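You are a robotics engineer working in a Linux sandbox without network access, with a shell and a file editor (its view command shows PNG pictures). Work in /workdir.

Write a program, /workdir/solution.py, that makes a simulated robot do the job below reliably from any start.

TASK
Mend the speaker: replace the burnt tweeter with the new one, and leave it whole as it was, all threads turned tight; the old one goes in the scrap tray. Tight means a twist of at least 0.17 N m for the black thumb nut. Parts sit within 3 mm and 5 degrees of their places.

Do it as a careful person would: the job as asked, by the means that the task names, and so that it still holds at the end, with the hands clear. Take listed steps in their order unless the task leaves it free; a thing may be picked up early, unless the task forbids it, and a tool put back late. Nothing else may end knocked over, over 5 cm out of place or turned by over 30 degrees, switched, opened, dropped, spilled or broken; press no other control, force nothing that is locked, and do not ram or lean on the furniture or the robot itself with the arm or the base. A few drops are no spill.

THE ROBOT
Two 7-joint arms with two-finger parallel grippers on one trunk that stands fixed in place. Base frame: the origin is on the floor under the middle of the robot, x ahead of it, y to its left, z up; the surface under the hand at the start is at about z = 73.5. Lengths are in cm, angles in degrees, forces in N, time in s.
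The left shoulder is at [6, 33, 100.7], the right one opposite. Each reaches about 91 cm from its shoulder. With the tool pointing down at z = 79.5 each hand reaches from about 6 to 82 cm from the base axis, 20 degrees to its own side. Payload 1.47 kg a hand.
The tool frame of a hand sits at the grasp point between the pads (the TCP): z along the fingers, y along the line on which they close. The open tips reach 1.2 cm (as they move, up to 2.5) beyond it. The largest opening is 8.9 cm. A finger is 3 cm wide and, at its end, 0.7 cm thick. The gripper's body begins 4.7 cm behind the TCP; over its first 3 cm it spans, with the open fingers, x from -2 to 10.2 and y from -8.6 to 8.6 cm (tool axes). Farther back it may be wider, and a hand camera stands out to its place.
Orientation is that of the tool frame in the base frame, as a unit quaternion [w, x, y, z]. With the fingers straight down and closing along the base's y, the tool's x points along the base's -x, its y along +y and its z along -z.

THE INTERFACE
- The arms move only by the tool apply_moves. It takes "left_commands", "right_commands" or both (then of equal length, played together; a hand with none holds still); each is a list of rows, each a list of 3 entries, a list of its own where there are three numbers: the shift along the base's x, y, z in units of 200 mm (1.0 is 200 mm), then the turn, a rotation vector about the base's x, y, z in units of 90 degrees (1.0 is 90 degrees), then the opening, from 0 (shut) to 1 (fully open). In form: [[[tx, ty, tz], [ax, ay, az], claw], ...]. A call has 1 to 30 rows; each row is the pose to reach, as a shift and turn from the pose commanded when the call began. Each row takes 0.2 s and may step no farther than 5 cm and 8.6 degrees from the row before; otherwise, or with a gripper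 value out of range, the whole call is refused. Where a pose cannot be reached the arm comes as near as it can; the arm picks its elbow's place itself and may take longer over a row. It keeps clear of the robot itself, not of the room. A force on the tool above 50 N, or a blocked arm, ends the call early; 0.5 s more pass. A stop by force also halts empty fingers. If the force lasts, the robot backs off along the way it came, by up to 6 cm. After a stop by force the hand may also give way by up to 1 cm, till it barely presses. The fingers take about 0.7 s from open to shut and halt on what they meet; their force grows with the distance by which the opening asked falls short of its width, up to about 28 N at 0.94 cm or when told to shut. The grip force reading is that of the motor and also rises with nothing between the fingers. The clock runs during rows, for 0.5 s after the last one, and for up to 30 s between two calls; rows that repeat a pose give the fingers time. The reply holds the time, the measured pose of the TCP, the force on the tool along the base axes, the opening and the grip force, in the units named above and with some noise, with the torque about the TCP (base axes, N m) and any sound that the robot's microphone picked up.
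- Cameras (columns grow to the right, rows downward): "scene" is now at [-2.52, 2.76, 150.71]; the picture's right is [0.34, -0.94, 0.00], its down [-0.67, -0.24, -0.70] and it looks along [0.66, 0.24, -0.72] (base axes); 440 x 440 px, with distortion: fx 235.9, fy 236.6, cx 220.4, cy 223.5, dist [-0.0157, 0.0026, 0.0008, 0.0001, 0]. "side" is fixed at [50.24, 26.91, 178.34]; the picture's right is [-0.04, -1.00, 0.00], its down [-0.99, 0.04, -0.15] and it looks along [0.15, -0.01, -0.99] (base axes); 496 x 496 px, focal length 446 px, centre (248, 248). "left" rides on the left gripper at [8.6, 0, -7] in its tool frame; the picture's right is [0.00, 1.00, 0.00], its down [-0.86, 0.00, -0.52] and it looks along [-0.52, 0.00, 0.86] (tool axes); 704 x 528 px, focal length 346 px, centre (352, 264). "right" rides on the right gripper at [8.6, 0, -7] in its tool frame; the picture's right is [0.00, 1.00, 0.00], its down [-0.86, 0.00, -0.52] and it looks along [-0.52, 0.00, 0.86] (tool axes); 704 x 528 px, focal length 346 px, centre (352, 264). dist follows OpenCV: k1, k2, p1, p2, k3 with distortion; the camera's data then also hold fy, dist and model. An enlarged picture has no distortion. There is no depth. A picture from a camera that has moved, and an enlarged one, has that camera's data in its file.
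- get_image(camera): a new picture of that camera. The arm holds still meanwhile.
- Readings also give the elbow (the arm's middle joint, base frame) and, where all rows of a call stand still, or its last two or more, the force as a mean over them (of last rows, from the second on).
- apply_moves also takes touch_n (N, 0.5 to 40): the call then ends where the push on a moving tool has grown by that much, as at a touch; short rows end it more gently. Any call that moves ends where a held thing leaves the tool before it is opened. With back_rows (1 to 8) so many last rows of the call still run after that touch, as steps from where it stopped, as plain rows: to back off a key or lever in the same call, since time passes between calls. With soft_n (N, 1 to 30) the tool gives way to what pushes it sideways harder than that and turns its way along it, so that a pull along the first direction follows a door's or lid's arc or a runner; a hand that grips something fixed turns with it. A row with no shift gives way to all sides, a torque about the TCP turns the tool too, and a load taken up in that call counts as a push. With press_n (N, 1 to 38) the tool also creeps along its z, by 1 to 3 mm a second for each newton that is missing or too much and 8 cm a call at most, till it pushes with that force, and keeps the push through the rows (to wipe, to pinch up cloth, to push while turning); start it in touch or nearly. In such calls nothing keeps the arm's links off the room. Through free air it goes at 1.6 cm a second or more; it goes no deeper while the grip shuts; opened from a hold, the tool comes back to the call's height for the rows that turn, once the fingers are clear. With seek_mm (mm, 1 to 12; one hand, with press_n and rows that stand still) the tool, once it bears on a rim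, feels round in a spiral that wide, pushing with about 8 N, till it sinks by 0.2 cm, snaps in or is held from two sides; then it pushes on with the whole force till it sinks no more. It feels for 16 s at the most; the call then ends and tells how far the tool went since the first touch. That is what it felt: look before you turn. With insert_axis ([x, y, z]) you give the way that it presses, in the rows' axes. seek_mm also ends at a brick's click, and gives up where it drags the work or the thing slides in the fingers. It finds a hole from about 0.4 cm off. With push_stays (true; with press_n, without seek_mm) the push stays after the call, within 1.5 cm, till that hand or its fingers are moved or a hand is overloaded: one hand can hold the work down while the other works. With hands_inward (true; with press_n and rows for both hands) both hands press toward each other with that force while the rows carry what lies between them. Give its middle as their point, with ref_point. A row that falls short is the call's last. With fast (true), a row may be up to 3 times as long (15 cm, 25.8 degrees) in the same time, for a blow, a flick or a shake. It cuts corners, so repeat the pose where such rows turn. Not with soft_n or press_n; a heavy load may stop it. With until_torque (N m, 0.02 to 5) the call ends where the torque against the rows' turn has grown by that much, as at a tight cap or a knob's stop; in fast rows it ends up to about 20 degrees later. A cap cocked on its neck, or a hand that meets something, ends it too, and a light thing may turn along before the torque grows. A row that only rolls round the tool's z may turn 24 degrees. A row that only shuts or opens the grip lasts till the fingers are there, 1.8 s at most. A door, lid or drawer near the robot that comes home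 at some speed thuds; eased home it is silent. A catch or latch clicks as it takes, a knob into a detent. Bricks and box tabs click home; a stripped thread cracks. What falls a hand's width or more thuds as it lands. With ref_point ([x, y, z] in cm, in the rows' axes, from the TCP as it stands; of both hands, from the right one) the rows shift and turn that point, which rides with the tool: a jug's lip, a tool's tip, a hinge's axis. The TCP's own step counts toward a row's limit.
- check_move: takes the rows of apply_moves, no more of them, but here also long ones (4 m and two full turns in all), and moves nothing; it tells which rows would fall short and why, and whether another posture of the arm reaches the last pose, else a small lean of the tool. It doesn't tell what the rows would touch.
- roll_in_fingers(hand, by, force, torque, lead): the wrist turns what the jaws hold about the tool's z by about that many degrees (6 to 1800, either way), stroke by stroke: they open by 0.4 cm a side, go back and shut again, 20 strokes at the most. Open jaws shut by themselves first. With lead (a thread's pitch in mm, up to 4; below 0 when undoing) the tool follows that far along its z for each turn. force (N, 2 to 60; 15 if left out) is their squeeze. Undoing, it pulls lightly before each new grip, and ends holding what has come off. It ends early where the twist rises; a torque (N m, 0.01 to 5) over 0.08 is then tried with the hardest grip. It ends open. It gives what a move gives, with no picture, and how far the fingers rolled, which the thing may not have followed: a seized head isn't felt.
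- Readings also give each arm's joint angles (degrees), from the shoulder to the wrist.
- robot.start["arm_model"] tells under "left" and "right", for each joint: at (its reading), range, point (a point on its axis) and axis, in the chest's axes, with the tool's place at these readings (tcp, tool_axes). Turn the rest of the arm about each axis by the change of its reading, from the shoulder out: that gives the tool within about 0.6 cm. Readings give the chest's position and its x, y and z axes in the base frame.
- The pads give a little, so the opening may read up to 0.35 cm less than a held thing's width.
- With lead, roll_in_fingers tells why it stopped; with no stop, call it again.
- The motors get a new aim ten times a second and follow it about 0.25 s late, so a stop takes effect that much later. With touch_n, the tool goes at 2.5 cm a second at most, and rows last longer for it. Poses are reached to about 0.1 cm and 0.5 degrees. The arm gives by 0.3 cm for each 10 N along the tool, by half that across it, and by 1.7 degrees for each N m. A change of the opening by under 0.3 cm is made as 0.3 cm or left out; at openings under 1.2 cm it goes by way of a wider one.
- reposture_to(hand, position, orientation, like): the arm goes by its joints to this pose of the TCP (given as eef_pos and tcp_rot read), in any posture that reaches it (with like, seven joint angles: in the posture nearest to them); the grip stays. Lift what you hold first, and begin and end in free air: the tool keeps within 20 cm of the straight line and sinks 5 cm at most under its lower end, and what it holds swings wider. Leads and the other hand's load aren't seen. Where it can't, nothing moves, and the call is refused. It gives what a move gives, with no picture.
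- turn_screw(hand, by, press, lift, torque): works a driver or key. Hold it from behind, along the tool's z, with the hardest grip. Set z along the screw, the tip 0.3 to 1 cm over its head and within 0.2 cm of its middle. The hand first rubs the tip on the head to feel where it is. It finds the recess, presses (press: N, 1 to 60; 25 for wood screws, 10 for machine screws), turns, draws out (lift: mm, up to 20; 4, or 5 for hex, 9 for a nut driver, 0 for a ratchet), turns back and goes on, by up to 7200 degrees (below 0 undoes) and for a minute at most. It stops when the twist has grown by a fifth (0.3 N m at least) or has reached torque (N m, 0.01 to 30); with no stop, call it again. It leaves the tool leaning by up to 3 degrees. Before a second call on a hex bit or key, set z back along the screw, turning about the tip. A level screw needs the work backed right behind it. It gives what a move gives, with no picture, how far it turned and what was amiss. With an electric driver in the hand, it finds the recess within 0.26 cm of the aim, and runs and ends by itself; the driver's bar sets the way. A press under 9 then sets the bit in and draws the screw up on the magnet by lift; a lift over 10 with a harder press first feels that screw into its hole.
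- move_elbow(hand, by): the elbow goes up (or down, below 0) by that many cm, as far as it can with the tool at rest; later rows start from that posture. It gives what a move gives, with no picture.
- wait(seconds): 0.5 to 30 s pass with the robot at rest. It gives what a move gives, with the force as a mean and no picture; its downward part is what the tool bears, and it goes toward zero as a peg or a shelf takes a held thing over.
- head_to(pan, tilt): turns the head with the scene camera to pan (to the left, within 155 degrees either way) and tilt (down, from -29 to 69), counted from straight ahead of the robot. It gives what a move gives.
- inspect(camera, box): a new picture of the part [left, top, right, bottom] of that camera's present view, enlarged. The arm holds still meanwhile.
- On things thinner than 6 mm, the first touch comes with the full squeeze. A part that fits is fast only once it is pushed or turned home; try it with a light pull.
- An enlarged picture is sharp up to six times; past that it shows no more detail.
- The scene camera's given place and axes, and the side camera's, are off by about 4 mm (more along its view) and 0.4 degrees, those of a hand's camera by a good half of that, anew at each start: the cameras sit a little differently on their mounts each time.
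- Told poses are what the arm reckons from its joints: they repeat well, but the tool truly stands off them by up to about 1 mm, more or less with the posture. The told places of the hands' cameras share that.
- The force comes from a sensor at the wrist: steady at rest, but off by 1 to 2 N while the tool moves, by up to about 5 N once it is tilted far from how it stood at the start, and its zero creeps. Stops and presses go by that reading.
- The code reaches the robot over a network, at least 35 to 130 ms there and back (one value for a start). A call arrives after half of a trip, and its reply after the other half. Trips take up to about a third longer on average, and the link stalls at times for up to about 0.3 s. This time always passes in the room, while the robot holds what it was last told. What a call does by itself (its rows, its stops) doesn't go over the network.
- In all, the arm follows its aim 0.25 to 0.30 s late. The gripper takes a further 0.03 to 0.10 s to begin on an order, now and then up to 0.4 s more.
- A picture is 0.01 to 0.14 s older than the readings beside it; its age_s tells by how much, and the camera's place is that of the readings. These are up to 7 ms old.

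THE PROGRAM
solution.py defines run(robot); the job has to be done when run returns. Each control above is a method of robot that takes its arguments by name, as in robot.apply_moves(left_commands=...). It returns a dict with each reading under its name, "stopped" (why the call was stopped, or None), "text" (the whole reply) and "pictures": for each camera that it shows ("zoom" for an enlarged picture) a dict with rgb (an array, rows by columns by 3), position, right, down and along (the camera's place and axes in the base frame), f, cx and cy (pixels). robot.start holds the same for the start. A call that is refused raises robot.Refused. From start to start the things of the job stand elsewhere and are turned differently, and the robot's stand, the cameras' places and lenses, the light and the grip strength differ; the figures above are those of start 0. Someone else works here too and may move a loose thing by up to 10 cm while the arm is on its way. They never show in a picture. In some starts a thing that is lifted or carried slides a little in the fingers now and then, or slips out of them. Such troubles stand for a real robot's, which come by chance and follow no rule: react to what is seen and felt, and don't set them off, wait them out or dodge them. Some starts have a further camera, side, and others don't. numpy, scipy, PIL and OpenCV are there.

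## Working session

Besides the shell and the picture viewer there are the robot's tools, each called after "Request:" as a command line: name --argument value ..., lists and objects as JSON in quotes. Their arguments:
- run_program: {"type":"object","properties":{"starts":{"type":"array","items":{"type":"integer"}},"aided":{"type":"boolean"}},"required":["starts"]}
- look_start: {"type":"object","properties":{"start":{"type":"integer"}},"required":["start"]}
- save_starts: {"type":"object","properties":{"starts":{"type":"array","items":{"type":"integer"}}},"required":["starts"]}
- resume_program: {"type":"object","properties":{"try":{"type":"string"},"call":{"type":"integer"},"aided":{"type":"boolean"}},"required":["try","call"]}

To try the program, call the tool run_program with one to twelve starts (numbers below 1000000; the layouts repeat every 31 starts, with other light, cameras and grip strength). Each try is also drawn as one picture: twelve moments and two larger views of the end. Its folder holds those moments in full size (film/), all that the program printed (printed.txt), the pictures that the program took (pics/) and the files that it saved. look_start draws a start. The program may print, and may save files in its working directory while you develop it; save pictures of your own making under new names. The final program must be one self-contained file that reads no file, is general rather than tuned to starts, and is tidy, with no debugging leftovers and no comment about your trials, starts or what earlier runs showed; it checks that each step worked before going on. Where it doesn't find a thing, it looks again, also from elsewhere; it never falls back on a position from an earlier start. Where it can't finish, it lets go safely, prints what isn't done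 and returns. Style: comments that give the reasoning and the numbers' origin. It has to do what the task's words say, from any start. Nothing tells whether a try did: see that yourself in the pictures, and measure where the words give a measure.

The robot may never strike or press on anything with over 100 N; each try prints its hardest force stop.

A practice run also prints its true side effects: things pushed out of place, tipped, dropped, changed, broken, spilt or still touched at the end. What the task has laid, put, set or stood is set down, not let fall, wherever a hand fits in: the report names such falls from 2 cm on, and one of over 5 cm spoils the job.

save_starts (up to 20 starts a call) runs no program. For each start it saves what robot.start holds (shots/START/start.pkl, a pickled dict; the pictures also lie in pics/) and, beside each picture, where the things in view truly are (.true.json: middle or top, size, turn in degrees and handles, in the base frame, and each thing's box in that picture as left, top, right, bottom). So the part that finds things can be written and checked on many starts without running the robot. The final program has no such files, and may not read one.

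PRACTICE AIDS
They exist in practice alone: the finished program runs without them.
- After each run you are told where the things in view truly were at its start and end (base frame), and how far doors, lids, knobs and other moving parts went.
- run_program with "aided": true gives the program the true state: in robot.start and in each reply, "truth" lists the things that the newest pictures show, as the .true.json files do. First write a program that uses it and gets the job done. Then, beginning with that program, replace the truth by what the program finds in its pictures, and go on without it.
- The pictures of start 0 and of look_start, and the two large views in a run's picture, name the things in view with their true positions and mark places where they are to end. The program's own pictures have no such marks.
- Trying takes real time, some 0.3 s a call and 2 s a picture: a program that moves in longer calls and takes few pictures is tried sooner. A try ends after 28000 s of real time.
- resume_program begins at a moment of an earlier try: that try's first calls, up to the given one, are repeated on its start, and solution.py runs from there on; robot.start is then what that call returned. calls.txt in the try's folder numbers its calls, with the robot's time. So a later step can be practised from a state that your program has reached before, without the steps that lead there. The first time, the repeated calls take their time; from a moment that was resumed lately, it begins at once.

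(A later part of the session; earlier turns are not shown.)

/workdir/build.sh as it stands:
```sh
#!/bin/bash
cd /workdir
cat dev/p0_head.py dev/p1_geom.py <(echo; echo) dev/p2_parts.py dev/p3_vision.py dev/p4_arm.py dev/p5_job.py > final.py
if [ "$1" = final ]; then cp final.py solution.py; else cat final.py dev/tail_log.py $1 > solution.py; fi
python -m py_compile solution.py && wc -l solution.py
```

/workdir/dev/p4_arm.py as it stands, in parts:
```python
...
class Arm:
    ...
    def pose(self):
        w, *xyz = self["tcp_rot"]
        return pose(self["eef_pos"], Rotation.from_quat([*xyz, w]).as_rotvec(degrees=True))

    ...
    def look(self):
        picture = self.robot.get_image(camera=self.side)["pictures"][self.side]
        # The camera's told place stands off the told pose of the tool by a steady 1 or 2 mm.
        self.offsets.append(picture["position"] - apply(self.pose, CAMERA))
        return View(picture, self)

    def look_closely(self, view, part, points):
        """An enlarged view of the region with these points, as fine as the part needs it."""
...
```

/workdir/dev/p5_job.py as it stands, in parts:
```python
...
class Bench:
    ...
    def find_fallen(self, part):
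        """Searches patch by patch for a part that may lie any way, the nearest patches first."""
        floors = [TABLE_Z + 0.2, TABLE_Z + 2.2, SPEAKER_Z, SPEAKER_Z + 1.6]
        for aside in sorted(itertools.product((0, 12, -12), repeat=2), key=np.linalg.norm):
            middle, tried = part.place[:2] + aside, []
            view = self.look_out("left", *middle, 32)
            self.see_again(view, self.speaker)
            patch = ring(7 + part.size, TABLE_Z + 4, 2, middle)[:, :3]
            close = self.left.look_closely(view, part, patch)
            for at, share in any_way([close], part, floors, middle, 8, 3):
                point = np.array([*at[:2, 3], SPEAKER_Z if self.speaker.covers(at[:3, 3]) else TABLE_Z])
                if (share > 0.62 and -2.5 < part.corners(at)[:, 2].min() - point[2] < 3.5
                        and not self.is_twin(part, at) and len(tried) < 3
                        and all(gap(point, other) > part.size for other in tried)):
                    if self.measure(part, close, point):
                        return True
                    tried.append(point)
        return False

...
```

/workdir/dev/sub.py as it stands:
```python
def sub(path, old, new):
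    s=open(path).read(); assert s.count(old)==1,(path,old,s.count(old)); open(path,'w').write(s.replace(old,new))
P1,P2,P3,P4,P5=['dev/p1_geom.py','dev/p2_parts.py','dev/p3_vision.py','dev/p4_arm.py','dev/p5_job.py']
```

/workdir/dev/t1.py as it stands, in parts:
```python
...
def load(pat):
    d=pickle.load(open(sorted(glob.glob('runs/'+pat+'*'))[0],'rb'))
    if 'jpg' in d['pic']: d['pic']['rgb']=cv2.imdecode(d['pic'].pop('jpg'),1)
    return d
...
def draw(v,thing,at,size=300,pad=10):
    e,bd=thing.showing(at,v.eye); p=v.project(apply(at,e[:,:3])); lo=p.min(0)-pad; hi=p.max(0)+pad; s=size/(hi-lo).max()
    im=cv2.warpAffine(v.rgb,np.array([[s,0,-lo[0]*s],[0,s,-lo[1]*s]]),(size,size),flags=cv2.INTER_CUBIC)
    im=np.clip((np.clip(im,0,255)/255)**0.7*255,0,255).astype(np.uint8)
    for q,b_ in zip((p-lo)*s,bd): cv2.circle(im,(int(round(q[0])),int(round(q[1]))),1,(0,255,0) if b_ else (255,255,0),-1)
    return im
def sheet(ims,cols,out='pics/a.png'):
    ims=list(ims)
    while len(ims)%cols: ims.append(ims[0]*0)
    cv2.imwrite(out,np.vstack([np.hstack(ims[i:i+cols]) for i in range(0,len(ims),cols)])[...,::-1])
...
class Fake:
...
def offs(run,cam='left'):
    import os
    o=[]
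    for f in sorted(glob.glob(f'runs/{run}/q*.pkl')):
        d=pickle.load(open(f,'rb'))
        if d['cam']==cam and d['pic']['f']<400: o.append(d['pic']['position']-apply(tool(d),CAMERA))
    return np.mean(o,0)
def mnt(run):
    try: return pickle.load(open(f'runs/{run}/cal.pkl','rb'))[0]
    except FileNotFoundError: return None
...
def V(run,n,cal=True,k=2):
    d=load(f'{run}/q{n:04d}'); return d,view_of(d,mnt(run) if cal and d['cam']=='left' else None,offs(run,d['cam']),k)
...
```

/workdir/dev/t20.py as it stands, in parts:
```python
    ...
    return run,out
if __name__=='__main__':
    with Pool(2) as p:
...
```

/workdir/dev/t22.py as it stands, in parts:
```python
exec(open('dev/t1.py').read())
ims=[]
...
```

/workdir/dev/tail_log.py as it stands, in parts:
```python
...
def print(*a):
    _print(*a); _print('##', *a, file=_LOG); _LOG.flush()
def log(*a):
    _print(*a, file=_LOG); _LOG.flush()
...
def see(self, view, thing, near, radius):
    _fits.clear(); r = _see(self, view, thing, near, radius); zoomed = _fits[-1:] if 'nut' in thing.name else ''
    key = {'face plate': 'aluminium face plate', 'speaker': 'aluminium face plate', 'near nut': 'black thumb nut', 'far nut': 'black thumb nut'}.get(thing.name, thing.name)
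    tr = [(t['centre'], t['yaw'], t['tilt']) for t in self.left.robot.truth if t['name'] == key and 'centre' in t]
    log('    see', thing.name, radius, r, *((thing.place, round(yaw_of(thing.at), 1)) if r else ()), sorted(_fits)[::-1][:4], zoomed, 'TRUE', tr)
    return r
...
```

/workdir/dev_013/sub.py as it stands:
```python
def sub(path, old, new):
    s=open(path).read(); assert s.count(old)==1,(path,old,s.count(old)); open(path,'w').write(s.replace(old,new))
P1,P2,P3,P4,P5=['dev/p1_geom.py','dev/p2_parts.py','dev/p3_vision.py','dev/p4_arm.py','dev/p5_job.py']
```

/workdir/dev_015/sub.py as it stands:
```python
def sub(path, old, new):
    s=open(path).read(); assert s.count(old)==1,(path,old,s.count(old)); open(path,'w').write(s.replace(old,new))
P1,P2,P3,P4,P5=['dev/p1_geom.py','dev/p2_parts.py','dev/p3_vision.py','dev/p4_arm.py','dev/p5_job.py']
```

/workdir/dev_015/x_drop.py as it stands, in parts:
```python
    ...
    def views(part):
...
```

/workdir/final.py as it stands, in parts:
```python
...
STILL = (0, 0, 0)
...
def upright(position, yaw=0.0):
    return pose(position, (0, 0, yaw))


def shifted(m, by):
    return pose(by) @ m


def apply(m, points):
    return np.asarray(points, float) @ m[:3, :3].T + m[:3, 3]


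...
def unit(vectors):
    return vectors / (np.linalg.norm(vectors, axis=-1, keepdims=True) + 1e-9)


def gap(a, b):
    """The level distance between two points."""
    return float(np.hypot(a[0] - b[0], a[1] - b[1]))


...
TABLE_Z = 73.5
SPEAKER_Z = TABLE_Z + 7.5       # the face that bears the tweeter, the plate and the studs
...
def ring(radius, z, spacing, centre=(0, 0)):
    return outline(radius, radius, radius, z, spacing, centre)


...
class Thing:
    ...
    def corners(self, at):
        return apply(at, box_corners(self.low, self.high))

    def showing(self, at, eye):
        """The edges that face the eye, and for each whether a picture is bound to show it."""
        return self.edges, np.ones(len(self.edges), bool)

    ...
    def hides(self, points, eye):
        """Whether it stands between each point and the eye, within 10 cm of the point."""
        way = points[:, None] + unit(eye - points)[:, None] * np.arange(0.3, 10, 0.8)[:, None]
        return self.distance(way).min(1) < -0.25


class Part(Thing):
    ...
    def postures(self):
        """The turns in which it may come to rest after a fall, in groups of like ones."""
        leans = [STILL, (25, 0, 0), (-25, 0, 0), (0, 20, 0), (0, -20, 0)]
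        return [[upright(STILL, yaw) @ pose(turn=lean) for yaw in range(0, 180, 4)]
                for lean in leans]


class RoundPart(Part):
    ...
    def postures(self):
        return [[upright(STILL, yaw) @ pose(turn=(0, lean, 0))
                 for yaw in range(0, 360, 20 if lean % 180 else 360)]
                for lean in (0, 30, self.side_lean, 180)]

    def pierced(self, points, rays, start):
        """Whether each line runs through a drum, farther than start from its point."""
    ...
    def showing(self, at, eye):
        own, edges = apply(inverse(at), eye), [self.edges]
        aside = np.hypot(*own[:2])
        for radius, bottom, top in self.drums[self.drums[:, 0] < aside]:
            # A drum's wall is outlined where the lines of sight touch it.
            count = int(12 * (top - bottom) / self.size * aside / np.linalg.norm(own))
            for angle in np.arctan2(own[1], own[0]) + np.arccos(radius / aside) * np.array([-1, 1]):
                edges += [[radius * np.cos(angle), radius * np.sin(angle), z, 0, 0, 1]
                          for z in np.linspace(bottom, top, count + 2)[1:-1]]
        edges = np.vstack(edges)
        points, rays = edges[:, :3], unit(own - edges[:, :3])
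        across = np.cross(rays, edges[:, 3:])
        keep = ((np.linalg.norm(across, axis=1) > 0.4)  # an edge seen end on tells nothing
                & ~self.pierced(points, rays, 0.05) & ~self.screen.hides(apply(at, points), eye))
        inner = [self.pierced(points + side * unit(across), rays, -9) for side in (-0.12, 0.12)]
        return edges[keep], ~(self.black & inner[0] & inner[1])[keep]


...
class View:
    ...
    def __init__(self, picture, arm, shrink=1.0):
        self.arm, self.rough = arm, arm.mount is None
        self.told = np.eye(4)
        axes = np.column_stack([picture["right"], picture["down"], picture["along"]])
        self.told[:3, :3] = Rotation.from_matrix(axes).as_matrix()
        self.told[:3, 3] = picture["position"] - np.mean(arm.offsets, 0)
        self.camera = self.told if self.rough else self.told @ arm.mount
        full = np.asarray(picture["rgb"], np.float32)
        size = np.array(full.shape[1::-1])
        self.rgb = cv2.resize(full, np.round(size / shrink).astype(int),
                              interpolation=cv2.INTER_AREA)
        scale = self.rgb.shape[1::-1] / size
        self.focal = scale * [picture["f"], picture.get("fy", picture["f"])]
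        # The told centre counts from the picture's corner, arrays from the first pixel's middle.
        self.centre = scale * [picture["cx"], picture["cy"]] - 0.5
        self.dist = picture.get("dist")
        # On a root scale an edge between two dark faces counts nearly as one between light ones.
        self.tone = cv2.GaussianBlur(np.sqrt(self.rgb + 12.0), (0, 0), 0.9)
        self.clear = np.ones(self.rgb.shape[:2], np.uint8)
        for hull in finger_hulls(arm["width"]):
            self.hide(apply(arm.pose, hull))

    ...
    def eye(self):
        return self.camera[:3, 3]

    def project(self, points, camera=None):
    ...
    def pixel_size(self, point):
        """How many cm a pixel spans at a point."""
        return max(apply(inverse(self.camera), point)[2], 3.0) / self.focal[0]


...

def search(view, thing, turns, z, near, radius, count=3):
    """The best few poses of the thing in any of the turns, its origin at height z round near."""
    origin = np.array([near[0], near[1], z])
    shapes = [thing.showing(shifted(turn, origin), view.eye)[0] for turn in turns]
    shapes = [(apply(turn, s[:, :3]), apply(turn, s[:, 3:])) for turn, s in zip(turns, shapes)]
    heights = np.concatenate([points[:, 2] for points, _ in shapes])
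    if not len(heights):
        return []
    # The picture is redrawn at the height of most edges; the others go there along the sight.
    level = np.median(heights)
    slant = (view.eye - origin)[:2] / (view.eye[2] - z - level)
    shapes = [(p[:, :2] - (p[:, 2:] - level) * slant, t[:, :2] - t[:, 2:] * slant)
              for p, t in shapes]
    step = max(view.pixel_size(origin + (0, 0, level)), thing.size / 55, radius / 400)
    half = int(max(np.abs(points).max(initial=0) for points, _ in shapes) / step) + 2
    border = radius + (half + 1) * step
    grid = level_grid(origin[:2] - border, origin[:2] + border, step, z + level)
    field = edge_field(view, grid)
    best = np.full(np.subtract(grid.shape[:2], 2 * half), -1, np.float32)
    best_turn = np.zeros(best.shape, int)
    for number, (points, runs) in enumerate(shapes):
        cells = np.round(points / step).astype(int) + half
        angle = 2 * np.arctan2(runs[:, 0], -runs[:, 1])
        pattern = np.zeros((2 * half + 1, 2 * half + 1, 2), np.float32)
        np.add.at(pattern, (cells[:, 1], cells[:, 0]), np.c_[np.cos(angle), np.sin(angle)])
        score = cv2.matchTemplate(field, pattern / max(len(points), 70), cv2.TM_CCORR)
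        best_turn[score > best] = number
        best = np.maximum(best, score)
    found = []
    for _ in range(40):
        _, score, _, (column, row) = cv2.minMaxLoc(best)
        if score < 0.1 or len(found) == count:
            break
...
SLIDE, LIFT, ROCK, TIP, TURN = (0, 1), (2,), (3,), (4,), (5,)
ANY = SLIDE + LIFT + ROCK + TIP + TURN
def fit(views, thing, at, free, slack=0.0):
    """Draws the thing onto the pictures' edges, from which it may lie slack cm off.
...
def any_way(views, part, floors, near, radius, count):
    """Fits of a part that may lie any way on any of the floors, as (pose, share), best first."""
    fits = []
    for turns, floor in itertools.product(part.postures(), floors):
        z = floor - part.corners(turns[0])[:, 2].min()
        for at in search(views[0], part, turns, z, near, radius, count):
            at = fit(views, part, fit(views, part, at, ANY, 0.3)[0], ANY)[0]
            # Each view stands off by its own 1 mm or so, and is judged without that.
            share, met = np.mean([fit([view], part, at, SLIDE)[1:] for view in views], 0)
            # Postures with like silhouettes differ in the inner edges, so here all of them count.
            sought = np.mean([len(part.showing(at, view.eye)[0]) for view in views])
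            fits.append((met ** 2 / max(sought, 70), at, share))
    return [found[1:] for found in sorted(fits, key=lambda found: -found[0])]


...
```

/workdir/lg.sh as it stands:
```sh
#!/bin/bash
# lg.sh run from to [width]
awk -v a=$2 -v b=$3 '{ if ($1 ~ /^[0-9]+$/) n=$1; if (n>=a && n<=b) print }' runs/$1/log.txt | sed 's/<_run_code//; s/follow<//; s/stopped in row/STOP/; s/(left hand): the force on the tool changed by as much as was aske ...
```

```bash
cd /workdir && ./lg.sh 019_start4 391 450 200 | grep -v "get_image\|inspect\|move<travel<measure\|see speaker" | sed 's/np.float32//g' | head -40; echo; ./lg.sh 019_start7 180 225 200 | grep -v "get_image\|inspect\|move<travel<measure\|see speaker" | sed 's/np.float32//g' | head -24; for r in "6 207" "6 474" "12 250" ; do set -- $r; awk -v n=$2 '$1>=n && /inspect look_closely<find_fallen/{print $1; exit}' runs/019_start$1/log.txt; done
```

```text
391 t820.2 move<travel<set_aside<fetch l [58.47, 51.47, 86.18] f19.2 l47.1 F [-1.1, 0.0, -1.7] T -0.02 w 4.56 g 27.8
    held [-0.36  0.03  2.42] [ 0.82  0.   -0.57] [(0.94), (0.97)]
    see scrap tray 1.5 True [66.46 39.55 73.5 ] 0.2 [(0.64), (0.61), (0.26), (0.2)]  TRUE [([66.0, 39.5, 74.7], -90.0, 0)]
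    see face plate 1.5 True [60.49 64.95 73.5 ] 30.8 [(0.98), (0.98), (0.44), (0.35)]  TRUE [([60.5, 65.0, 74.2], -59.0, 0)]
    see far nut 1.5 True [67.57 55.5  73.5 ] 0.0 [(0.95), (0.88), (0.88), (0.49)] [(0.95)] TRUE [([56.5, -3.5, 74.2], 38.0, 0), ([67.6, 55.5, 74.2], 9
394 t822.1 move<lower<set_down<set_aside l [58.37, 51.47, 86.25] f19.3 l55.1 F [-1.4, -0.5, -2.0] T 0.02 w 4.56 g 27.4
395 t826.4 lower<set_down<set_aside<fetch l [58.34, 51.43, 77.75] f19.3 l54.9 F [-1.3, -0.1, -1.7] T -0.02 w 4.56 g 27.4
396 t828.6 lower<set_down<set_aside<fetch l [58.32, 51.43, 77.14] f19.3 l55.0 F [-1.2, 0.1, -1.0] T -0.03 w 4.56 g 27.8 STOP 8 touch
397 t829.6 set_claw<release<set_down<set_aside<fetch l [58.32, 51.43, 77.14] f19.3 l55.0 F [-1.5, 0.0, -1.0] T -0.03 w 6.36 g 0.1
398 t831.1 move<rise<set_down<set_aside l [58.3, 51.46, 82.12] f19.3 l55.0 F [-1.5, 0.0, -1.0] T -0.04 w 6.36 g 0.0
    see burnt tweeter 2.5 True [60.18 52.06 75.3 ] 0.0 [(0.93), (0.92), (0.28), (0.28)]  TRUE [([60.1, 52.1, 75.1], -153.0, 0)]
400 t832.5 set_claw<approach<pick_up<pick_up<fetch l [58.31, 51.46, 82.11] f19.3 l55.0 F [-1.4, 0.0, -1.0] T -0.03 w 6.36 g 0.1
401 t833.7 move<travel<approach<pick_up l [58.29, 51.44, 87.68] f19.3 l55.0 F [-1.6, -0.1, -1.1] T -0.04 w 6.36 g 0.1
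402 t836.8 move<travel<approach<pick_up l [60.19, 52.03, 87.85] f15.1 l0.3 F [-0.6, 0.0, -0.8] T 0.03 w 6.36 g 0.0 elbow [20.5, 43.5, 124.5] [-44.0, 27.8, 29.2, 98.4, -15.5, 58.0, 5.7]
    see burnt tweeter 1.5 True [60.19 52.06 75.3 ] 0.0 [(0.96), (0.96), (0.42), (0.25)]  TRUE [([60.1, 52.1, 75.1], -153.0, 0)]
404 t838.5 move<travel<approach<pick_up l [60.22, 52.0, 81.34] f15.1 l0.2 F [-0.5, -0.1, -0.8] T 0.03 w 6.36 g 0.0 elbow [22.4, 44.69, 122.61] [-42.1, 33.3, 26.3, 101.3, -18.6, 49.9, 7.7]
    see burnt tweeter 1.5 True [60.2  52.08 75.3 ] 0.0 [(0.94), (0.94), (0.33), (0.21)]  TRUE [([60.1, 52.1, 75.1], -153.0, 0)]
406 t840.0 move<close_on<pick_up<pick_up l [60.2, 52.12, 80.84] f15.1 l0.1 F [-0.3, -0.1, -0.7] T 0.02 w 6.36 g 0.0 elbow [22.52, 45.1, 122.29] [-43.2, 34.2, 27.6, 101.3, -20.0, 49.5, 8.5]
407 t842.0 close_on<pick_up<pick_up<fetch l [60.2, 52.11, 77.85] f15.1 l0.1 F [-0.4, -0.2, -0.7] T 0.02 w 6.36 g 0.1 elbow [23.5, 45.7, 121.21] [-42.1, 37.2, 25.9, 101.8, -21.5, 46.1, 9.4]
408 t843.9 set_claw<close_on<pick_up<pick_up<fetch l [60.2, 52.12, 77.87] f15.1 l0.1 F [-0.4, -0.2, -0.7] T 0.02 w 4.56 g 27.2 elbow [23.5, 45.7, 121.21] [-42.1, 37.2, 25.9, 101.8, -21.5, 46.1, 9.4]
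409 t845.9 pick_up<pick_up<fetch<scrap_burnt_tweeter l [60.18, 52.1, 80.45] f15.1 l0.1 F [-0.5, -0.1, -2.0] T 0.03 w 4.56 g 27.8 elbow [22.6, 45.11, 122.2] [-42.7, 34.4, 26.9, 101.5, -19.8, 48.9, 8.4]
410 t847.6 move<travel<scrap_burnt_tweeter l [60.19, 52.09, 89.71] f15.1 l0.2 F [-0.3, -0.1, -1.8] T 0.02 w 4.56 g 27.4 elbow [20.2, 42.98, 124.9] [-43.8, 26.5, 29.0, 97.0, -14.4, 60.4, 4.9]
411 t849.6 move<travel<scrap_burnt_tweeter l [66.5, 39.54, 89.6] f6.4 l0.3 F [-0.6, 0.0, -1.8] T 0.03 w 4.56 g 27.4
412 t850.7 move<travel<scrap_burnt_tweeter l [66.51, 39.53, 88.25] f5.8 l0.1 F [-0.5, 0.0, -1.6] T 0.02 w 4.56 g 27.8
    held [ 0.01 -0.01  2.56] [-0.  0. -1.] [(0.84), (0.84), (0.84)]
    see scrap tray 1.5 True [66.36 39.61 73.5 ] 0.1 [(0.88), (0.46), (0.34), (0.27)]  TRUE [([66.0, 39.5, 74.7], -90.0, 0)]
414 t852.0 move<lower<set_down<scrap_burnt_tweeter l [66.37, 39.61, 88.33] f6.4 l0.1 F [-0.4, 0.1, -1.7] T 0.02 w 4.56 g 27.9
415 t856.7 lower<set_down<scrap_burnt_tweeter l [66.36, 39.59, 79.03] f6.4 l0.1 F [-0.5, 0.0, -1.9] T 0.04 w 4.56 g 27.9 elbow [27.39, 42.19, 119.31] [-29.7, 42.4, 29.2, 92.2, -24.5, 51.9, 14.8]
416 t859.1 lower<set_down<scrap_burnt_tweeter l [66.4, 39.63, 78.27] f6.4 l0.1 F [-0.1, -0.1, -0.6] T 0.03 w 4.56 g 27.7 elbow [27.58, 42.29, 118.89] [-29.3, 43.1, 28.7, 92.2, -24.7, 51.1, 15.0] STOP 
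417 t860.2 set_claw<release<set_down<scrap_burnt_tweeter l [66.39, 39.63, 78.27] f6.4 l0.1 F [-0.5, 0.0, -0.8] T 0.03 w 6.36 g 0.0 elbow [27.58, 42.29, 118.89] [-29.3, 43.1, 28.7, 92.2, -24.7, 51.1, 1
418 t861.8 move<rise<set_down<scrap_burnt_tweeter l [66.38, 39.59, 85.25] f6.4 l0.2 F [-0.5, -0.1, -1.0] T 0.03 w 6.36 g 0.1
    see scrap tray 1.5 False [(0.62), (0.6), (0.41), (0.35)]  TRUE [([66.0, 39.5, 74.7], -90.0, 0)]
    see scrap tray 13 True [65.97 39.34 73.5 ] 0.2 [(0.63), (0.6), (0.48), (0.37)]  TRUE [([66.0, 39.5, 74.7], -90.0, 0)]
    see burnt tweeter 4 True [66.37 39.58 75.7 ] 6.4 [(0.93), (0.93), (0.33), (0.23)]  TRUE [([66.3, 39.6, 75.5], -162.0, 0)]
## Done: put the burnt tweeter in the scrap tray.
420 t863.7 set_claw<approach<pick_up<pick_up<fetch l [66.35, 39.6, 85.27] f6.4 l0.1 F [-0.6, -0.1, -0.8] T 0.03 w 6.36 g 0.1
421 t864.8 move<travel<approach<pick_up l [66.38, 39.62, 87.34] f6.4 l0.2 F [-0.5, -0.2, -0.9] T 0.02 w 6.36 g 0.0
422 t867.6 move<travel<approach<pick_up l [66.41, -2.49, 87.68] f-60.3 l9.9 F [-0.7, 0.1, -0.7] T 0.04 w 6.36 g 0.0
    see new tweeter 1.5 True [67.82 -4.19 75.3 ] 0.0 [(0.8), (0.78), (0.33), (0.31)]  TRUE [([67.8, -4.2, 75.1], -28.0, 0)]
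424 t869.1 move<travel<approach<pick_up l [67.24, -3.33, 87.5] f-60.3 l9.9 F [-0.5, -0.3, -1.0] T 0.04 w 6.36 g 0.0

180 t360.5 close_on<pick_up<pick_up<fetch l [73.87, 16.5, 83.69] f73.5 l20.0 F [0.4, 0.2, 0.7] T -0.04 w 3.89 g 0.1
181 t361.8 set_claw<close_on<pick_up<pick_up<fetch l [73.93, 16.49, 83.9] f73.5 l20.0 F [1.2, 0.1, 3.3] T -0.04 w 2.32 g 28.0
182 t364.0 pick_up<pick_up<fetch<take_off_nut l [73.93, 16.47, 86.27] f73.5 l20.0 F [0.2, -0.1, 0.6] T -0.03 w 2.32 g 27.8
183 t365.1 move<travel<set_aside<fetch l [73.9, 16.49, 88.23] f73.5 l19.9 F [0.6, -0.1, 0.4] T -0.04 w 2.32 g 28.0
184 t370.1 move<travel<set_aside<fetch l [62.25, 25.18, 87.91] f-7.4 l59.9 F [0.4, -0.2, -0.4] T 0.05 w 2.32 g 27.8
185 t371.2 move<travel<set_aside<fetch l [62.2, 25.12, 84.97] f-7.5 l60.3 F [0.0, -0.3, -0.8] T 0.06 w 2.32 g 28.3
    held [-0.17 -0.02  1.54] [0.36 0.   0.93] [(0.93), (0.93), (0.9)]
    see scrap tray 1.5 True [66.09 39.38 73.5 ] -0.1 [(0.84), (0.5), (0.4), (0.35)]  TRUE [([66.0, 39.5, 74.7], -90.0, 0)]
    see near nut 1.5 True [70.54 26.9  73.5 ] 0.0 [(0.97), (0.84), (0.84), (0.77)] [(0.97)] TRUE [([70.4, 27.0, 74.2], 117.0, 0), ([64.1, 24.9, 83.8],
189 t373.6 move<lower<set_down<set_aside l [62.21, 25.12, 85.0] f-7.7 l60.3 F [0.0, -0.2, -1.0] T 0.06 w 2.32 g 28.0
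190 t377.2 lower<set_down<set_aside<fetch l [62.3, 25.21, 78.21] f-8.1 l60.3 F [-0.2, -0.3, -0.5] T 0.07 w 2.32 g 27.9 elbow [24.11, 43.79, 121.69] [-41.1, 37.5, 45.9, 129.3, -172.0, 36.7, 146.3]
191 t381.1 lower<set_down<set_aside<fetch l [62.29, 25.14, 76.14] f-8.1 l60.3 F [0.4, -0.2, 0.2] T 0.07 w 2.32 g 28.0 elbow [25.27, 44.4, 120.29] [-40.1, 41.2, 44.4, 128.7, -173.5, 39.3, 145.5] STOP 1
192 t382.2 set_claw<release<set_down<set_aside<fetch l [62.28, 25.14, 76.13] f-8.1 l60.3 F [0.1, -0.2, -0.3] T 0.06 w 3.97 g 0.0 elbow [25.27, 44.4, 120.29] [-40.1, 41.2, 44.4, 128.7, -173.5, 39.3, 14
193 t383.6 move<rise<set_down<set_aside l [62.2, 25.17, 81.14] f-8.0 l59.9 F [0.3, 0.0, -0.8] T 0.03 w 3.97 g 0.1 elbow [22.29, 43.0, 123.48] [-43.6, 32.6, 49.0, 129.8, -169.3, 32.6, 146.5]
194 t385.3 move<rise<unfold<look_out l [62.29, 25.17, 94.02] f-8.1 l59.9 F [0.1, -0.3, -0.3] T 0.08 w 3.97 g 0.1
195 t389.2 unfold<look_out<find_fallen<hunt<set_aside<fetch l [57.89, 25.81, 95.97] f-8.0 l20.1 F [-0.1, -0.2, 0.2] T 0.02 w 3.97 g 0.1 elbow [10.28, 32.1, 130.1] [-11.2, -1.7, 19.1, 127.2, 0.6, 34.4,
    any_way 1 [([70.5, 26.9, 73.5], 3, 0.95), ([70.5, 26.9, 73.5], 3, 0.94), ([70.5, 26.9, 73.5], 2, 0.94), ([70.5, 26.9, 73.5], 2, 0.94)]
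    any_way 5 [([62.5, 18.7, 83.0], 87, 0.22), ([62.4, 18.4, 81.9], 88, 0.22), ([62.5, 18.8, 83.6], 88, 0.21), ([62.7, 18.9, 81.4], 92, 0.21)]
    measure far nut False [63.5  25.   75.13] 0.0 TRUE [([70.4, 27.0, 74.2], 117.0, 0), ([63.9, 24.9, 74.7], -98.0, 90)]
    any_way 5 [([60.6, 34.3, 74.2], 30, 0.36), ([61.5, 34.4, 74.8], 89, 0.32), ([60.5, 33.5, 73.2], 84, 0.33), ([60.5, 34.4, 73.3], 30, 0.34)]
    measure far nut False [63.5  25.   75.13] 0.0 TRUE [([70.4, 27.0, 74.2], 117.0, 0), ([63.9, 24.9, 74.7], -98.0, 90)]
222 t467.6 move<rise<unfold<look_out l [61.04, 32.83, 94.08] f89.7 l0.2 F [0.3, 0.0, 0.1] T -0.01 w 3.97 g 0.0
223 t470.2 unfold<look_out<find_fallen<hunt<set_aside<fetch l [57.8, 36.62, 96.01] f3.8 l19.9 F [-0.2, -0.6, -0.2] T 0.03 w 3.97 g 0.0 elbow [9.89, 33.41, 130.22] [2.9, -2.5, -6.8, 128.0, -0.5, 34.5, 
    any_way 1 [([60.1, 41.5, 81.0], 96, 0.68), ([60.0, 41.2, 80.6], 96, 0.65), ([60.0, 40.7, 80.5], 96, 0.65), ([59.6, 42.9, 75.0], 96, 0.67)]
209
476
252
```

```bash
cd /workdir && cat > dev/t23.py <<'E'
exec(open('dev/t1.py').read())
import re,os
KEY={'face plate': 'aluminium face plate', 'near nut': 'black thumb nut', 'far nut': 'black thumb nut'}
def mid(part,at): return apply(at,(0,0,-0.2 if 'twee' in part.name else 0.7))
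def patches(pattern):
    """(run, n, name, truth centre, tilt) for each patch zoom that has the fallen part within 7 cm of its middle"""
    out=[]
    for f in sorted(glob.glob(f'runs/{pattern}/log.txt')):
        run=f.split('/')[1]; name=None; seen=[]
        for l in open(f):
            m=re.match(r'## Trouble: the (.*) slipped',l)
            if m: name=m[1]
            m=re.match(r'(\d+) inspect look_closely<find_fallen',l)
            if m:
                n=int(m[1]); d0=load(f'{run}/q{n-1:04d}'); p=d0['pic']['position']
                for t in d0['truth']:
                    if t['name']==KEY.get(name,name) and 'centre' in t and gap(t['centre'],p)<8.5 and t['tilt']>3:
                        k=(tuple(np.round(t['centre'])),tuple(np.round(p[:2]/3)))
                        if k not in seen: seen.append(k); out.append((run,n,name,np.array(t['centre']),t['tilt']))
    return out
def setup(run,n,name):
    d0,v0=V(run,n-1); d,_=V(run,n); b=Bench(Fake(d['last'])); b.speaker.at=pickle.load(open(f'runs/{run}/cal.pkl','rb'))[1]
    part={p.name:p for p in b.parts}[name]; arm=b.left
    class R:
        def inspect(s,**kw): return {'pictures':{'zoom':d['pic']}}
    arm.robot=R(); arm.mount=mnt(run); arm.offsets=[offs(run)]
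    middle=v0.eye[:2]; close=arm.look_closely(v0,part,ring(7+part.size,TABLE_Z+4,2,middle)[:,:3])
    return b,part,close,middle
def truepose(part,zs,c,tilt):
    m=(0,0,-0.2 if 'twee' in part.name else 0.7); best=None
    for yaw in range(0,360,10):
        t=upright(STILL,yaw)@pose(turn=(0,tilt,0)); r=fit(zs,part,shifted(t,c-apply(t,m)),SLIDE+ROCK,0.25)
        if best is None or r[2]>best[2]: best=r
    return best
if __name__=='__main__':
    ims=[]
    for run,n,name,c,tilt in patches('019_start*'):
        b,part,close,middle=setup(run,n,name); at,sh,met=truepose(part,[close],c,tilt)
        print(run,n,name,c,tilt,'px',round(close.pixel_size(c),3),'share',round(sh,2),round(met),len(part.showing(at,close.eye)[0]))
        ims.append(draw(close,part,at,300,25))
    sheet(ims,6)
E
python dev/t23.py
```

```text
019_start12 252 burnt tweeter [72.4 44.7 76. ] 68 px 0.053 share 0.68 104 153
019_start2 255 face plate [69.7 26.3 83. ] 29 px 0.044 share 0.36 60 166
019_start4 145 far nut [75.  53.3 74.2] 180 px 0.04 share 0.93 129 140
019_start4 179 far nut [68.2 55.6 74.7] 90 px 0.041 share 0.88 141 162
019_start4 344 burnt tweeter [63.1 22.6 81.8] 23 px 0.042 share 0.85 122 144
019_start4 369 burnt tweeter [67.6 38.5 76. ] 68 px 0.052 share 0.83 138 166
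019_start6 209 new tweeter [58.4 -0.1 75.6] 68 px 0.053 share 0.57 86 151
019_start6 476 near nut [67.1 28.6 83.6] 90 px 0.029 share 0.81 116 144
019_start7 164 far nut [73.6 15.8 81.7] 180 px 0.032 share 0.81 107 140
019_start7 197 far nut [63.9 24.9 74.7] 90 px 0.041 share 0.9 141 158
```

View /workdir/pics/a.png

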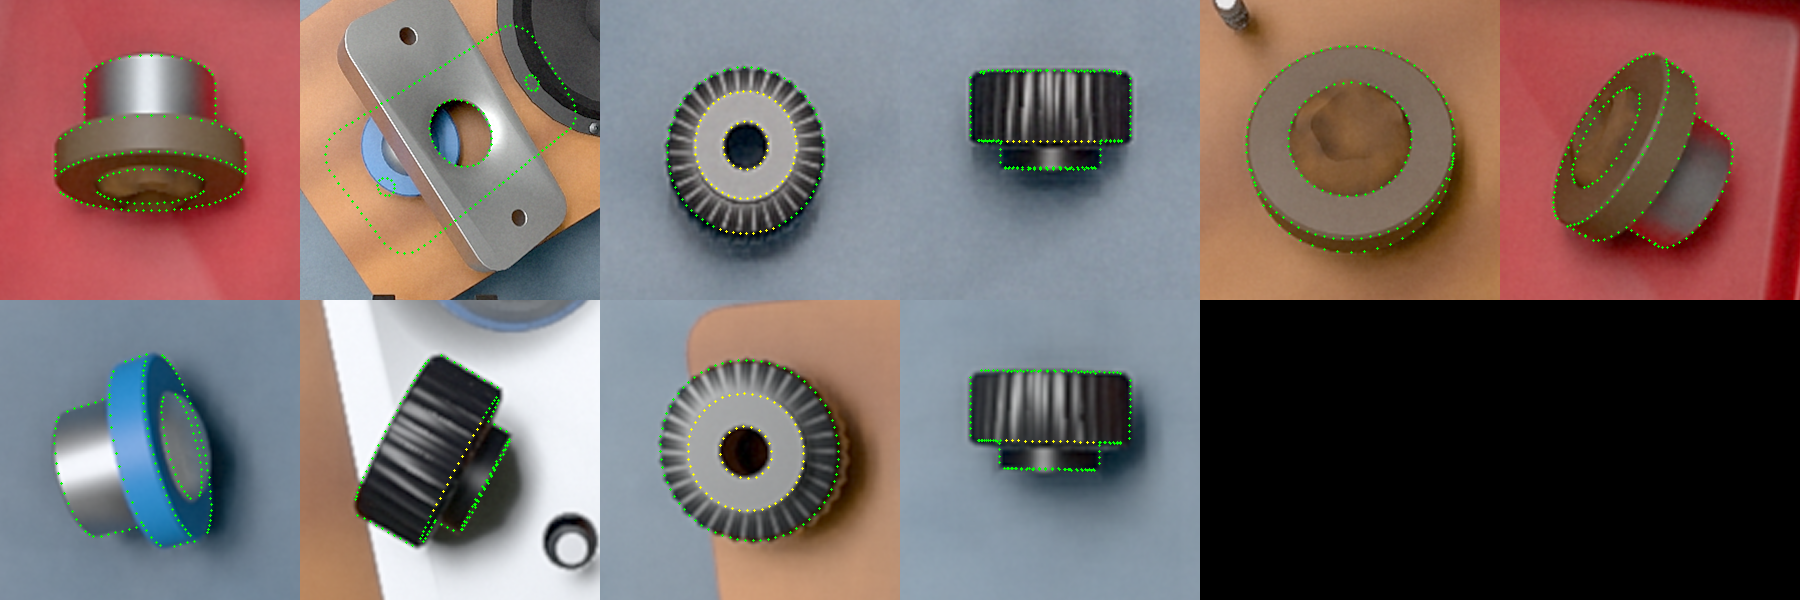

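```bash
cd /workdir && python - <<'E'
exec(open('dev/sub.py').read())
sub(P3,'''def search(view, thing, turns, z, near, radius, count=3):
    """The best few poses of the thing in any of the turns, its origin at height z round near."""''','''def search(view, thing, turns, z, near, radius, count=3, cells=55):
    """The best few poses of the thing in any of the turns, its origin at height z round near.

    Its radius is cut into so many cells; the fewer they are, the more the turns may be off.
    """''')
sub(P3,"thing.size / 55, radius / 400","thing.size / cells, radius / 400")
sub(P3,'''        cells = np.round(points / step).astype(int) + half
''','''        columns, rows = np.round(points / step).astype(int).T + half
''')
sub(P3,"(cells[:, 1], cells[:, 0])","(rows, columns)")
E
./build.sh dev/x_slip.py; cat > dev/t24.py <<'E'
exec(open("dev/t23.py").read().rsplit("\nif __name__",1)[0])
from multiprocessing import Pool
def trial(part,close,middle,cells,ystep,count,slack):
    fits=[]
    post=part.postures() if part.period else [[upright(STILL,y)@pose(turn=(0,l,0)) for y in range(0,360,ystep if l%180 else 360)] for l in (0,30,part.side_lean,180)]
    for turns,floor in itertools.product(post,[TABLE_Z + 0.2, TABLE_Z + 2.2, SPEAKER_Z, SPEAKER_Z + 1.6]):
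        z=floor-part.corners(turns[0])[:,2].min()
        for at in search(close,part,turns,z,middle,8,count,cells):
            at=fit([close],part,at,ANY,slack)[0]; at,share,met=fit([close],part,at,ANY)
            fits.append((met**2/max(len(part.showing(at,close.eye)[0]),70),at,share))
    return sorted(fits,key=lambda f:-f[0])
def one(a):
    run,n,name,c,tilt=a; b,part,close,middle=setup(run,n,name); out=f'{run} {name} {tilt}:'
    for var in eval(sys.argv[1]):
        t0=time.time(); f=trial(part,close,middle,*var); spots=[]
        for m,at,sh in f:
            p=close.project(mid(part,at))
            if all(np.linalg.norm(p-q)*close.pixel_size(c)>part.size for q,_ in spots): spots.append((p,sh))
        r=[i for i,(p,_) in enumerate(spots) if np.linalg.norm(p-close.project(c))*close.pixel_size(c)<0.5]
        out+=f" | {r[0]} {spots[r[0]][1]:.2f}" if r else " | - ----"
        out+=f" f{max([s for i,(p,s) in enumerate(spots) if i not in r],default=0):.2f} {time.time()-t0:.0f}s"
    return out
if __name__=='__main__':
    with Pool(2) as p:
        for o in p.imap(one,[x for x in patches('019_start*')+patches('018_start*') if x[4]<170]): print(o,flush=True)
E
OMP_NUM_THREADS=1 python dev/t24.py "[(55,20,3,0.3),(55,10,3,0.3),(20,10,3,0.3),(14,10,3,0.4),(14,15,3,0.4)]"
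```

```text
1675 solution.py
019_start12 burnt tweeter 68: | - ---- f0.46 10s | 0 0.72 f0.39 11s | 0 0.72 f0.38 8s | 0 0.72 f0.40 6s | 0 0.73 f0.36 6s
019_start2 face plate 29: | 0 0.98 f0.00 11s | 0 0.98 f0.00 11s | 0 0.98 f0.31 6s | 0 0.98 f0.40 7s | 0 0.98 f0.40 8s
019_start4 far nut 90: | 0 0.90 f0.44 13s | 0 0.90 f0.45 18s | 0 0.91 f0.45 10s | 0 0.91 f0.45 7s | 0 0.91 f0.45 8s
019_start4 burnt tweeter 23: | 0 0.87 f0.73 5s | 0 0.88 f0.63 8s | 0 0.65 f0.74 4s | 0 0.87 f0.46 4s | 0 0.88 f0.51 3s
019_start4 burnt tweeter 68: | 0 0.86 f0.50 7s | 0 0.85 f0.46 10s | 0 0.85 f0.43 7s | 0 0.85 f0.61 7s | 0 0.86 f0.61 5s
019_start6 new tweeter 68: | 0 0.48 f0.43 6s | 0 0.48 f0.43 7s | 0 0.65 f0.43 5s | 0 0.64 f0.43 5s | 0 0.65 f0.46 5s
019_start6 near nut 90: | - ---- f0.84 6s | - ---- f0.84 10s | - ---- f0.83 5s | - ---- f0.85 4s | - ---- f0.85 3s
019_start7 far nut 90: | - ---- f0.94 14s | 1 0.91 f0.95 19s | 5 0.44 f0.94 10s | 6 0.50 f0.97 8s | 4 0.50 f0.97 8s
018_start0 near nut 90: | 0 0.85 f0.54 8s | 0 0.85 f0.71 9s | 0 0.85 f0.69 7s | 0 0.85 f0.65 8s | 0 0.85 f0.65 7s
018_start1 new tweeter 27: | 0 0.51 f0.30 5s | 0 0.51 f0.32 8s | 0 0.93 f0.48 5s | 0 0.93 f0.43 4s | 0 0.95 f0.45 4s
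018_start10 new tweeter 23: | 0 0.97 f0.00 6s | 0 0.98 f0.44 9s | 0 0.98 f0.47 4s | 0 0.98 f0.51 3s | 0 0.98 f0.45 3s
018_start10 far nut 18: | 0 0.89 f0.83 6s | 0 0.89 f0.83 7s | 0 0.90 f0.75 4s | 1 0.77 f0.70 4s | 2 0.77 f0.76 3s
018_start4 burnt tweeter 23: | 0 0.71 f0.56 4s | 0 0.90 f0.56 6s | 0 0.69 f0.71 3s | 0 0.93 f0.70 4s | 0 0.93 f0.58 3s
```

```bash
cd /workdir && python - <<'E'
exec(open('dev/sub.py').read())
sub(P2,'''        points, rays = edges[:, :3], unit(own - edges[:, :3])
        across = np.cross(rays, edges[:, 3:])
        keep = ((np.linalg.norm(across, axis=1) > 0.4)  # an edge seen end on tells nothing
                & ~self.pierced(points, rays, 0.05) & ~self.screen.hides(apply(at, points), eye))
        inner = [self.pierced(points + side * unit(across), rays, -9) for side in (-0.12, 0.12)]
        return edges[keep], ~(self.black & inner[0] & inner[1])[keep]
''','''        edges = edges[~self.pierced(edges[:, :3], unit(own - edges[:, :3]), 0.05)
                      & ~self.screen.hides(apply(at, edges[:, :3]), eye)]
        # Seen from the side, several rings fall on one line, which must count only once.
        flat = edges[:, :3] @ np.linalg.svd(own[None])[2][1:].T
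        edges = edges[np.unique(np.round(flat * 13 / self.size), axis=0, return_index=True)[1]]
        points, rays = edges[:, :3], unit(own - edges[:, :3])
        across = unit(np.cross(rays, edges[:, 3:]))
        inner = [self.pierced(points + side * across, rays, -9) for side in (-0.12, 0.12)]
        return edges, ~(self.black & inner[0] & inner[1])
''')
E
./build.sh dev/x_slip.py; OMP_NUM_THREADS=1 python dev/t24.py "[(30,10,3,0.3),(20,10,3,0.3),(20,10,6,0.3),(16,10,4,0.4)]"
```

```text
1678 solution.py
019_start12 burnt tweeter 68: | 0 0.74 f0.30 7s | 0 0.74 f0.32 6s | 0 0.74 f0.38 13s | 0 0.74 f0.37 8s
019_start2 face plate 29: | 0 0.98 f0.00 7s | 0 0.98 f0.31 7s | 0 0.98 f0.31 13s | 0 0.98 f0.41 10s
019_start4 far nut 90: | 0 0.96 f0.45 16s | 0 0.96 f0.44 9s | 0 0.96 f0.46 14s | 0 0.96 f0.45 10s
019_start4 burnt tweeter 23: | 0 0.58 f0.60 6s | 0 0.56 f0.62 5s | 0 0.56 f0.64 8s | 0 0.88 f0.28 5s
019_start4 burnt tweeter 68: | 0 0.85 f0.44 8s | 0 0.85 f0.37 7s | 0 0.85 f0.44 11s | 0 0.85 f0.39 9s
019_start6 new tweeter 68: | 0 0.66 f0.29 7s | 0 0.66 f0.41 5s | 0 0.66 f0.41 8s | 0 0.68 f0.40 7s
019_start6 near nut 90: | - ---- f0.83 8s | 0 0.83 f0.84 6s | 0 0.83 f0.84 7s | 0 0.83 f0.73 6s
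019_start7 far nut 90: | 1 0.93 f0.93 16s | 1 0.92 f0.95 8s | 1 0.75 f0.94 16s | 1 0.76 f0.97 12s
018_start0 near nut 90: | 0 0.85 f0.69 9s | 0 0.85 f0.53 9s | 0 0.85 f0.71 14s | 0 0.85 f0.75 11s
018_start1 new tweeter 27: | - ---- f0.51 5s | 0 0.94 f0.44 4s | 0 0.94 f0.44 7s | 0 0.95 f0.45 5s
018_start10 new tweeter 23: | 0 0.98 f0.22 6s | 0 0.97 f0.54 5s | 0 0.97 f0.54 6s | 0 0.98 f0.50 4s
018_start10 far nut 18: | 0 0.90 f0.83 8s | 0 0.90 f0.72 5s | 0 0.90 f0.84 7s | 0 0.90 f0.84 6s
018_start4 burnt tweeter 23: | 0 0.58 f0.63 6s | 0 0.92 f0.67 5s | 0 0.92 f0.67 6s | 0 0.92 f0.60 4s
```

```bash
cd /workdir && python - <<'E'
exec(open('dev/sub.py').read())
sub(P3,'''        for at in search(views[0], part, turns, z, near, radius, count):
            at = fit(views, part, fit(views, part, at, ANY, 0.3)[0], ANY)[0]''','''        for at in search(views[0], part, turns, z, near, radius, count, cells=16):
            at = fit(views, part, fit(views, part, at, ANY, 0.4)[0], ANY)[0]''')
sub(P2,'''range(0, 360, 20 if lean % 180 else 360)]
                for lean in (0, 30, self.side_lean, 180)]''','''range(0, 360, 10 if lean % 180 else 360)]
                for lean in (0, 25, self.side_lean, 180)]''')
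sub(P5,"any_way([close], part, floors, middle, 8, 3)","any_way([close], part, floors, middle, 8, 4)")
sub(P5,"share > 0.62 and -2.5","share > 0.58 and -2.5")
E
./build.sh dev/x_slip.py; grep -B2 "no hand gets" runs/019_start7/log.txt | head -4 | cut -c1-250; grep "measure far nut True\|see speaker" runs/019_start7/log.txt | tail -4 | cut -c1-200;  grep "see speaker" runs/019_start7/log.txt | awk '{print $4,$5,$6,$7,$8,$9}' | sort | uniq -c | sort -k2,2 -k1,1n | awk '{print}' | cut -c1-60 | head -50
```

```text
1678 solution.py
    any_way 5 [([67.7, 12.3, 81.0], 23, 0.55), ([67.2, 12.2, 81.1], 6, 0.52), ([67.5, 12.2, 83.2], 177, 0.52), ([68.0, 12.3, 81.5], 27, 0.44)]
    measure far nut True [67.69 12.34 81.03] 22.7 TRUE [([70.4, 27.0, 74.2], 117.0, 0), ([63.9, 24.9, 74.7], -98.0, 90)]
## Trouble: no hand gets at the far nut.
## Trouble: no hand gets at the far nut.
    see speaker 13 False [np.float32(0.66), np.float32(0.64), np.float32(0.31), np.float32(0.16)]  TRUE [([67.1, 12.2, 81.7], -102.0, 0)]
    see speaker 1.5 True [67.27 12.18 81.  ] -11.4 [np.float32(0.85), np.float32(0.85), np.float32(0.85), np.float32(0.85)]  TRUE [([67.1, 12.2, 81.7], -102.0, 0)]
    see speaker 1.5 True [67.23 12.12 81.  ] -11.6 [np.float32(0.99), np.float32(0.99), np.float32(0.99), np.float32(0.99)]  TRUE [([67.1, 12.2, 81.7], -102.0, 0)]
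    measure far nut True [67.69 12.34 81.03] 22.7 TRUE [([70.4, 27.0, 74.2], 117.0, 0), ([63.9, 24.9, 74.7], -98.0, 90)]
      1 False [np.float32(0.24), np.float32(0.22), np.float3
      1 False [np.float32(0.29), np.float32(0.24), np.float3
      1 False [np.float32(0.31), np.float32(0.24), np.float3
      1 False [np.float32(0.47), np.float32(0.41), np.float3
      1 False [np.float32(0.47), np.float32(0.44), np.float3
      1 False [np.float32(0.48), np.float32(0.48), np.float3
      1 False [np.float32(0.5), np.float32(0.48), np.float32
      1 False [np.float32(0.5), np.float32(0.48), np.float32
      1 False [np.float32(0.5), np.float32(0.5), np.float32(
      1 False [np.float32(0.51), np.float32(0.51), np.float3
      1 False [np.float32(0.52), np.float32(0.51), np.float3
      1 False [np.float32(0.52), np.float32(0.52), np.float3
      1 False [np.float32(0.56), np.float32(0.51), np.float3
      1 False [np.float32(0.58), np.float32(0.55), np.float3
      1 False [np.float32(0.58), np.float32(0.55), np.float3
      1 False [np.float32(0.59), np.float32(0.54), np.float3
      1 False [np.float32(0.59), np.float32(0.54), np.float3
      1 False [np.float32(0.61), np.float32(0.56), np.float3
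      1 False [np.float32(0.61), np.float32(0.61), np.float3
      1 False [np.float32(0.61), np.float32(0.61), np.float3
      1 False [np.float32(0.61), np.float32(0.61), np.float3
      1 False [np.float32(0.61), np.float32(0.61), np.float3
      1 False [np.float32(0.63), np.float32(0.5), np.float32
      1 False [np.float32(0.63), np.float32(0.62), np.float3
      1 False [np.float32(0.63), np.float32(0.62), np.float3
      1 False [np.float32(0.64), np.float32(0.6), np.float32
      1 False [np.float32(0.64), np.float32(0.6), np.float32
      1 False [np.float32(0.65), np.float32(0.64), np.float3
      1 False [np.float32(0.65), np.float32(0.64), np.float3
      1 False [np.float32(0.65), np.float32(0.65), np.float3
      1 False [np.float32(0.65), np.float32(0.65), np.float3
      1 False [np.float32(0.66), np.float32(0.64), np.float3
      1 False [np.float32(0.66), np.float32(0.64), np.float3
      1 False [np.float32(0.66), np.float32(0.64), np.float3
      1 False [np.float32(0.66), np.float32(0.64), np.float3
      1 False [np.float32(0.67), np.float32(0.65), np.float3
      1 False [np.float32(0.67), np.float32(0.65), np.float3
      3 False [np.float32(0.24)] TRUE [([67.1, 12.2, 81.7],
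      1 True [67.07 11.96 81. ] -12.0
      1 True [67.1 12.13 81. ] -11.9
      1 True [67.11 12.09 81. ] -11.8
      1 True [67.11 12.1 81. ] -11.9
      1 True [67.21 12.12 81. ] -11.6
      1 True [67.22 12.1 81. ] -11.6
      1 True [67.22 12.12 81. ] -11.6
      1 True [67.22 12.16 81. ] -11.6
      1 True [67.22 12.18 81. ] -11.7
      1 True [67.23 12.11 81. ] -11.6
      1 True [67.23 12.15 81. ] -11.7
      1 True [67.24 12.12 81. ] -11.6
```

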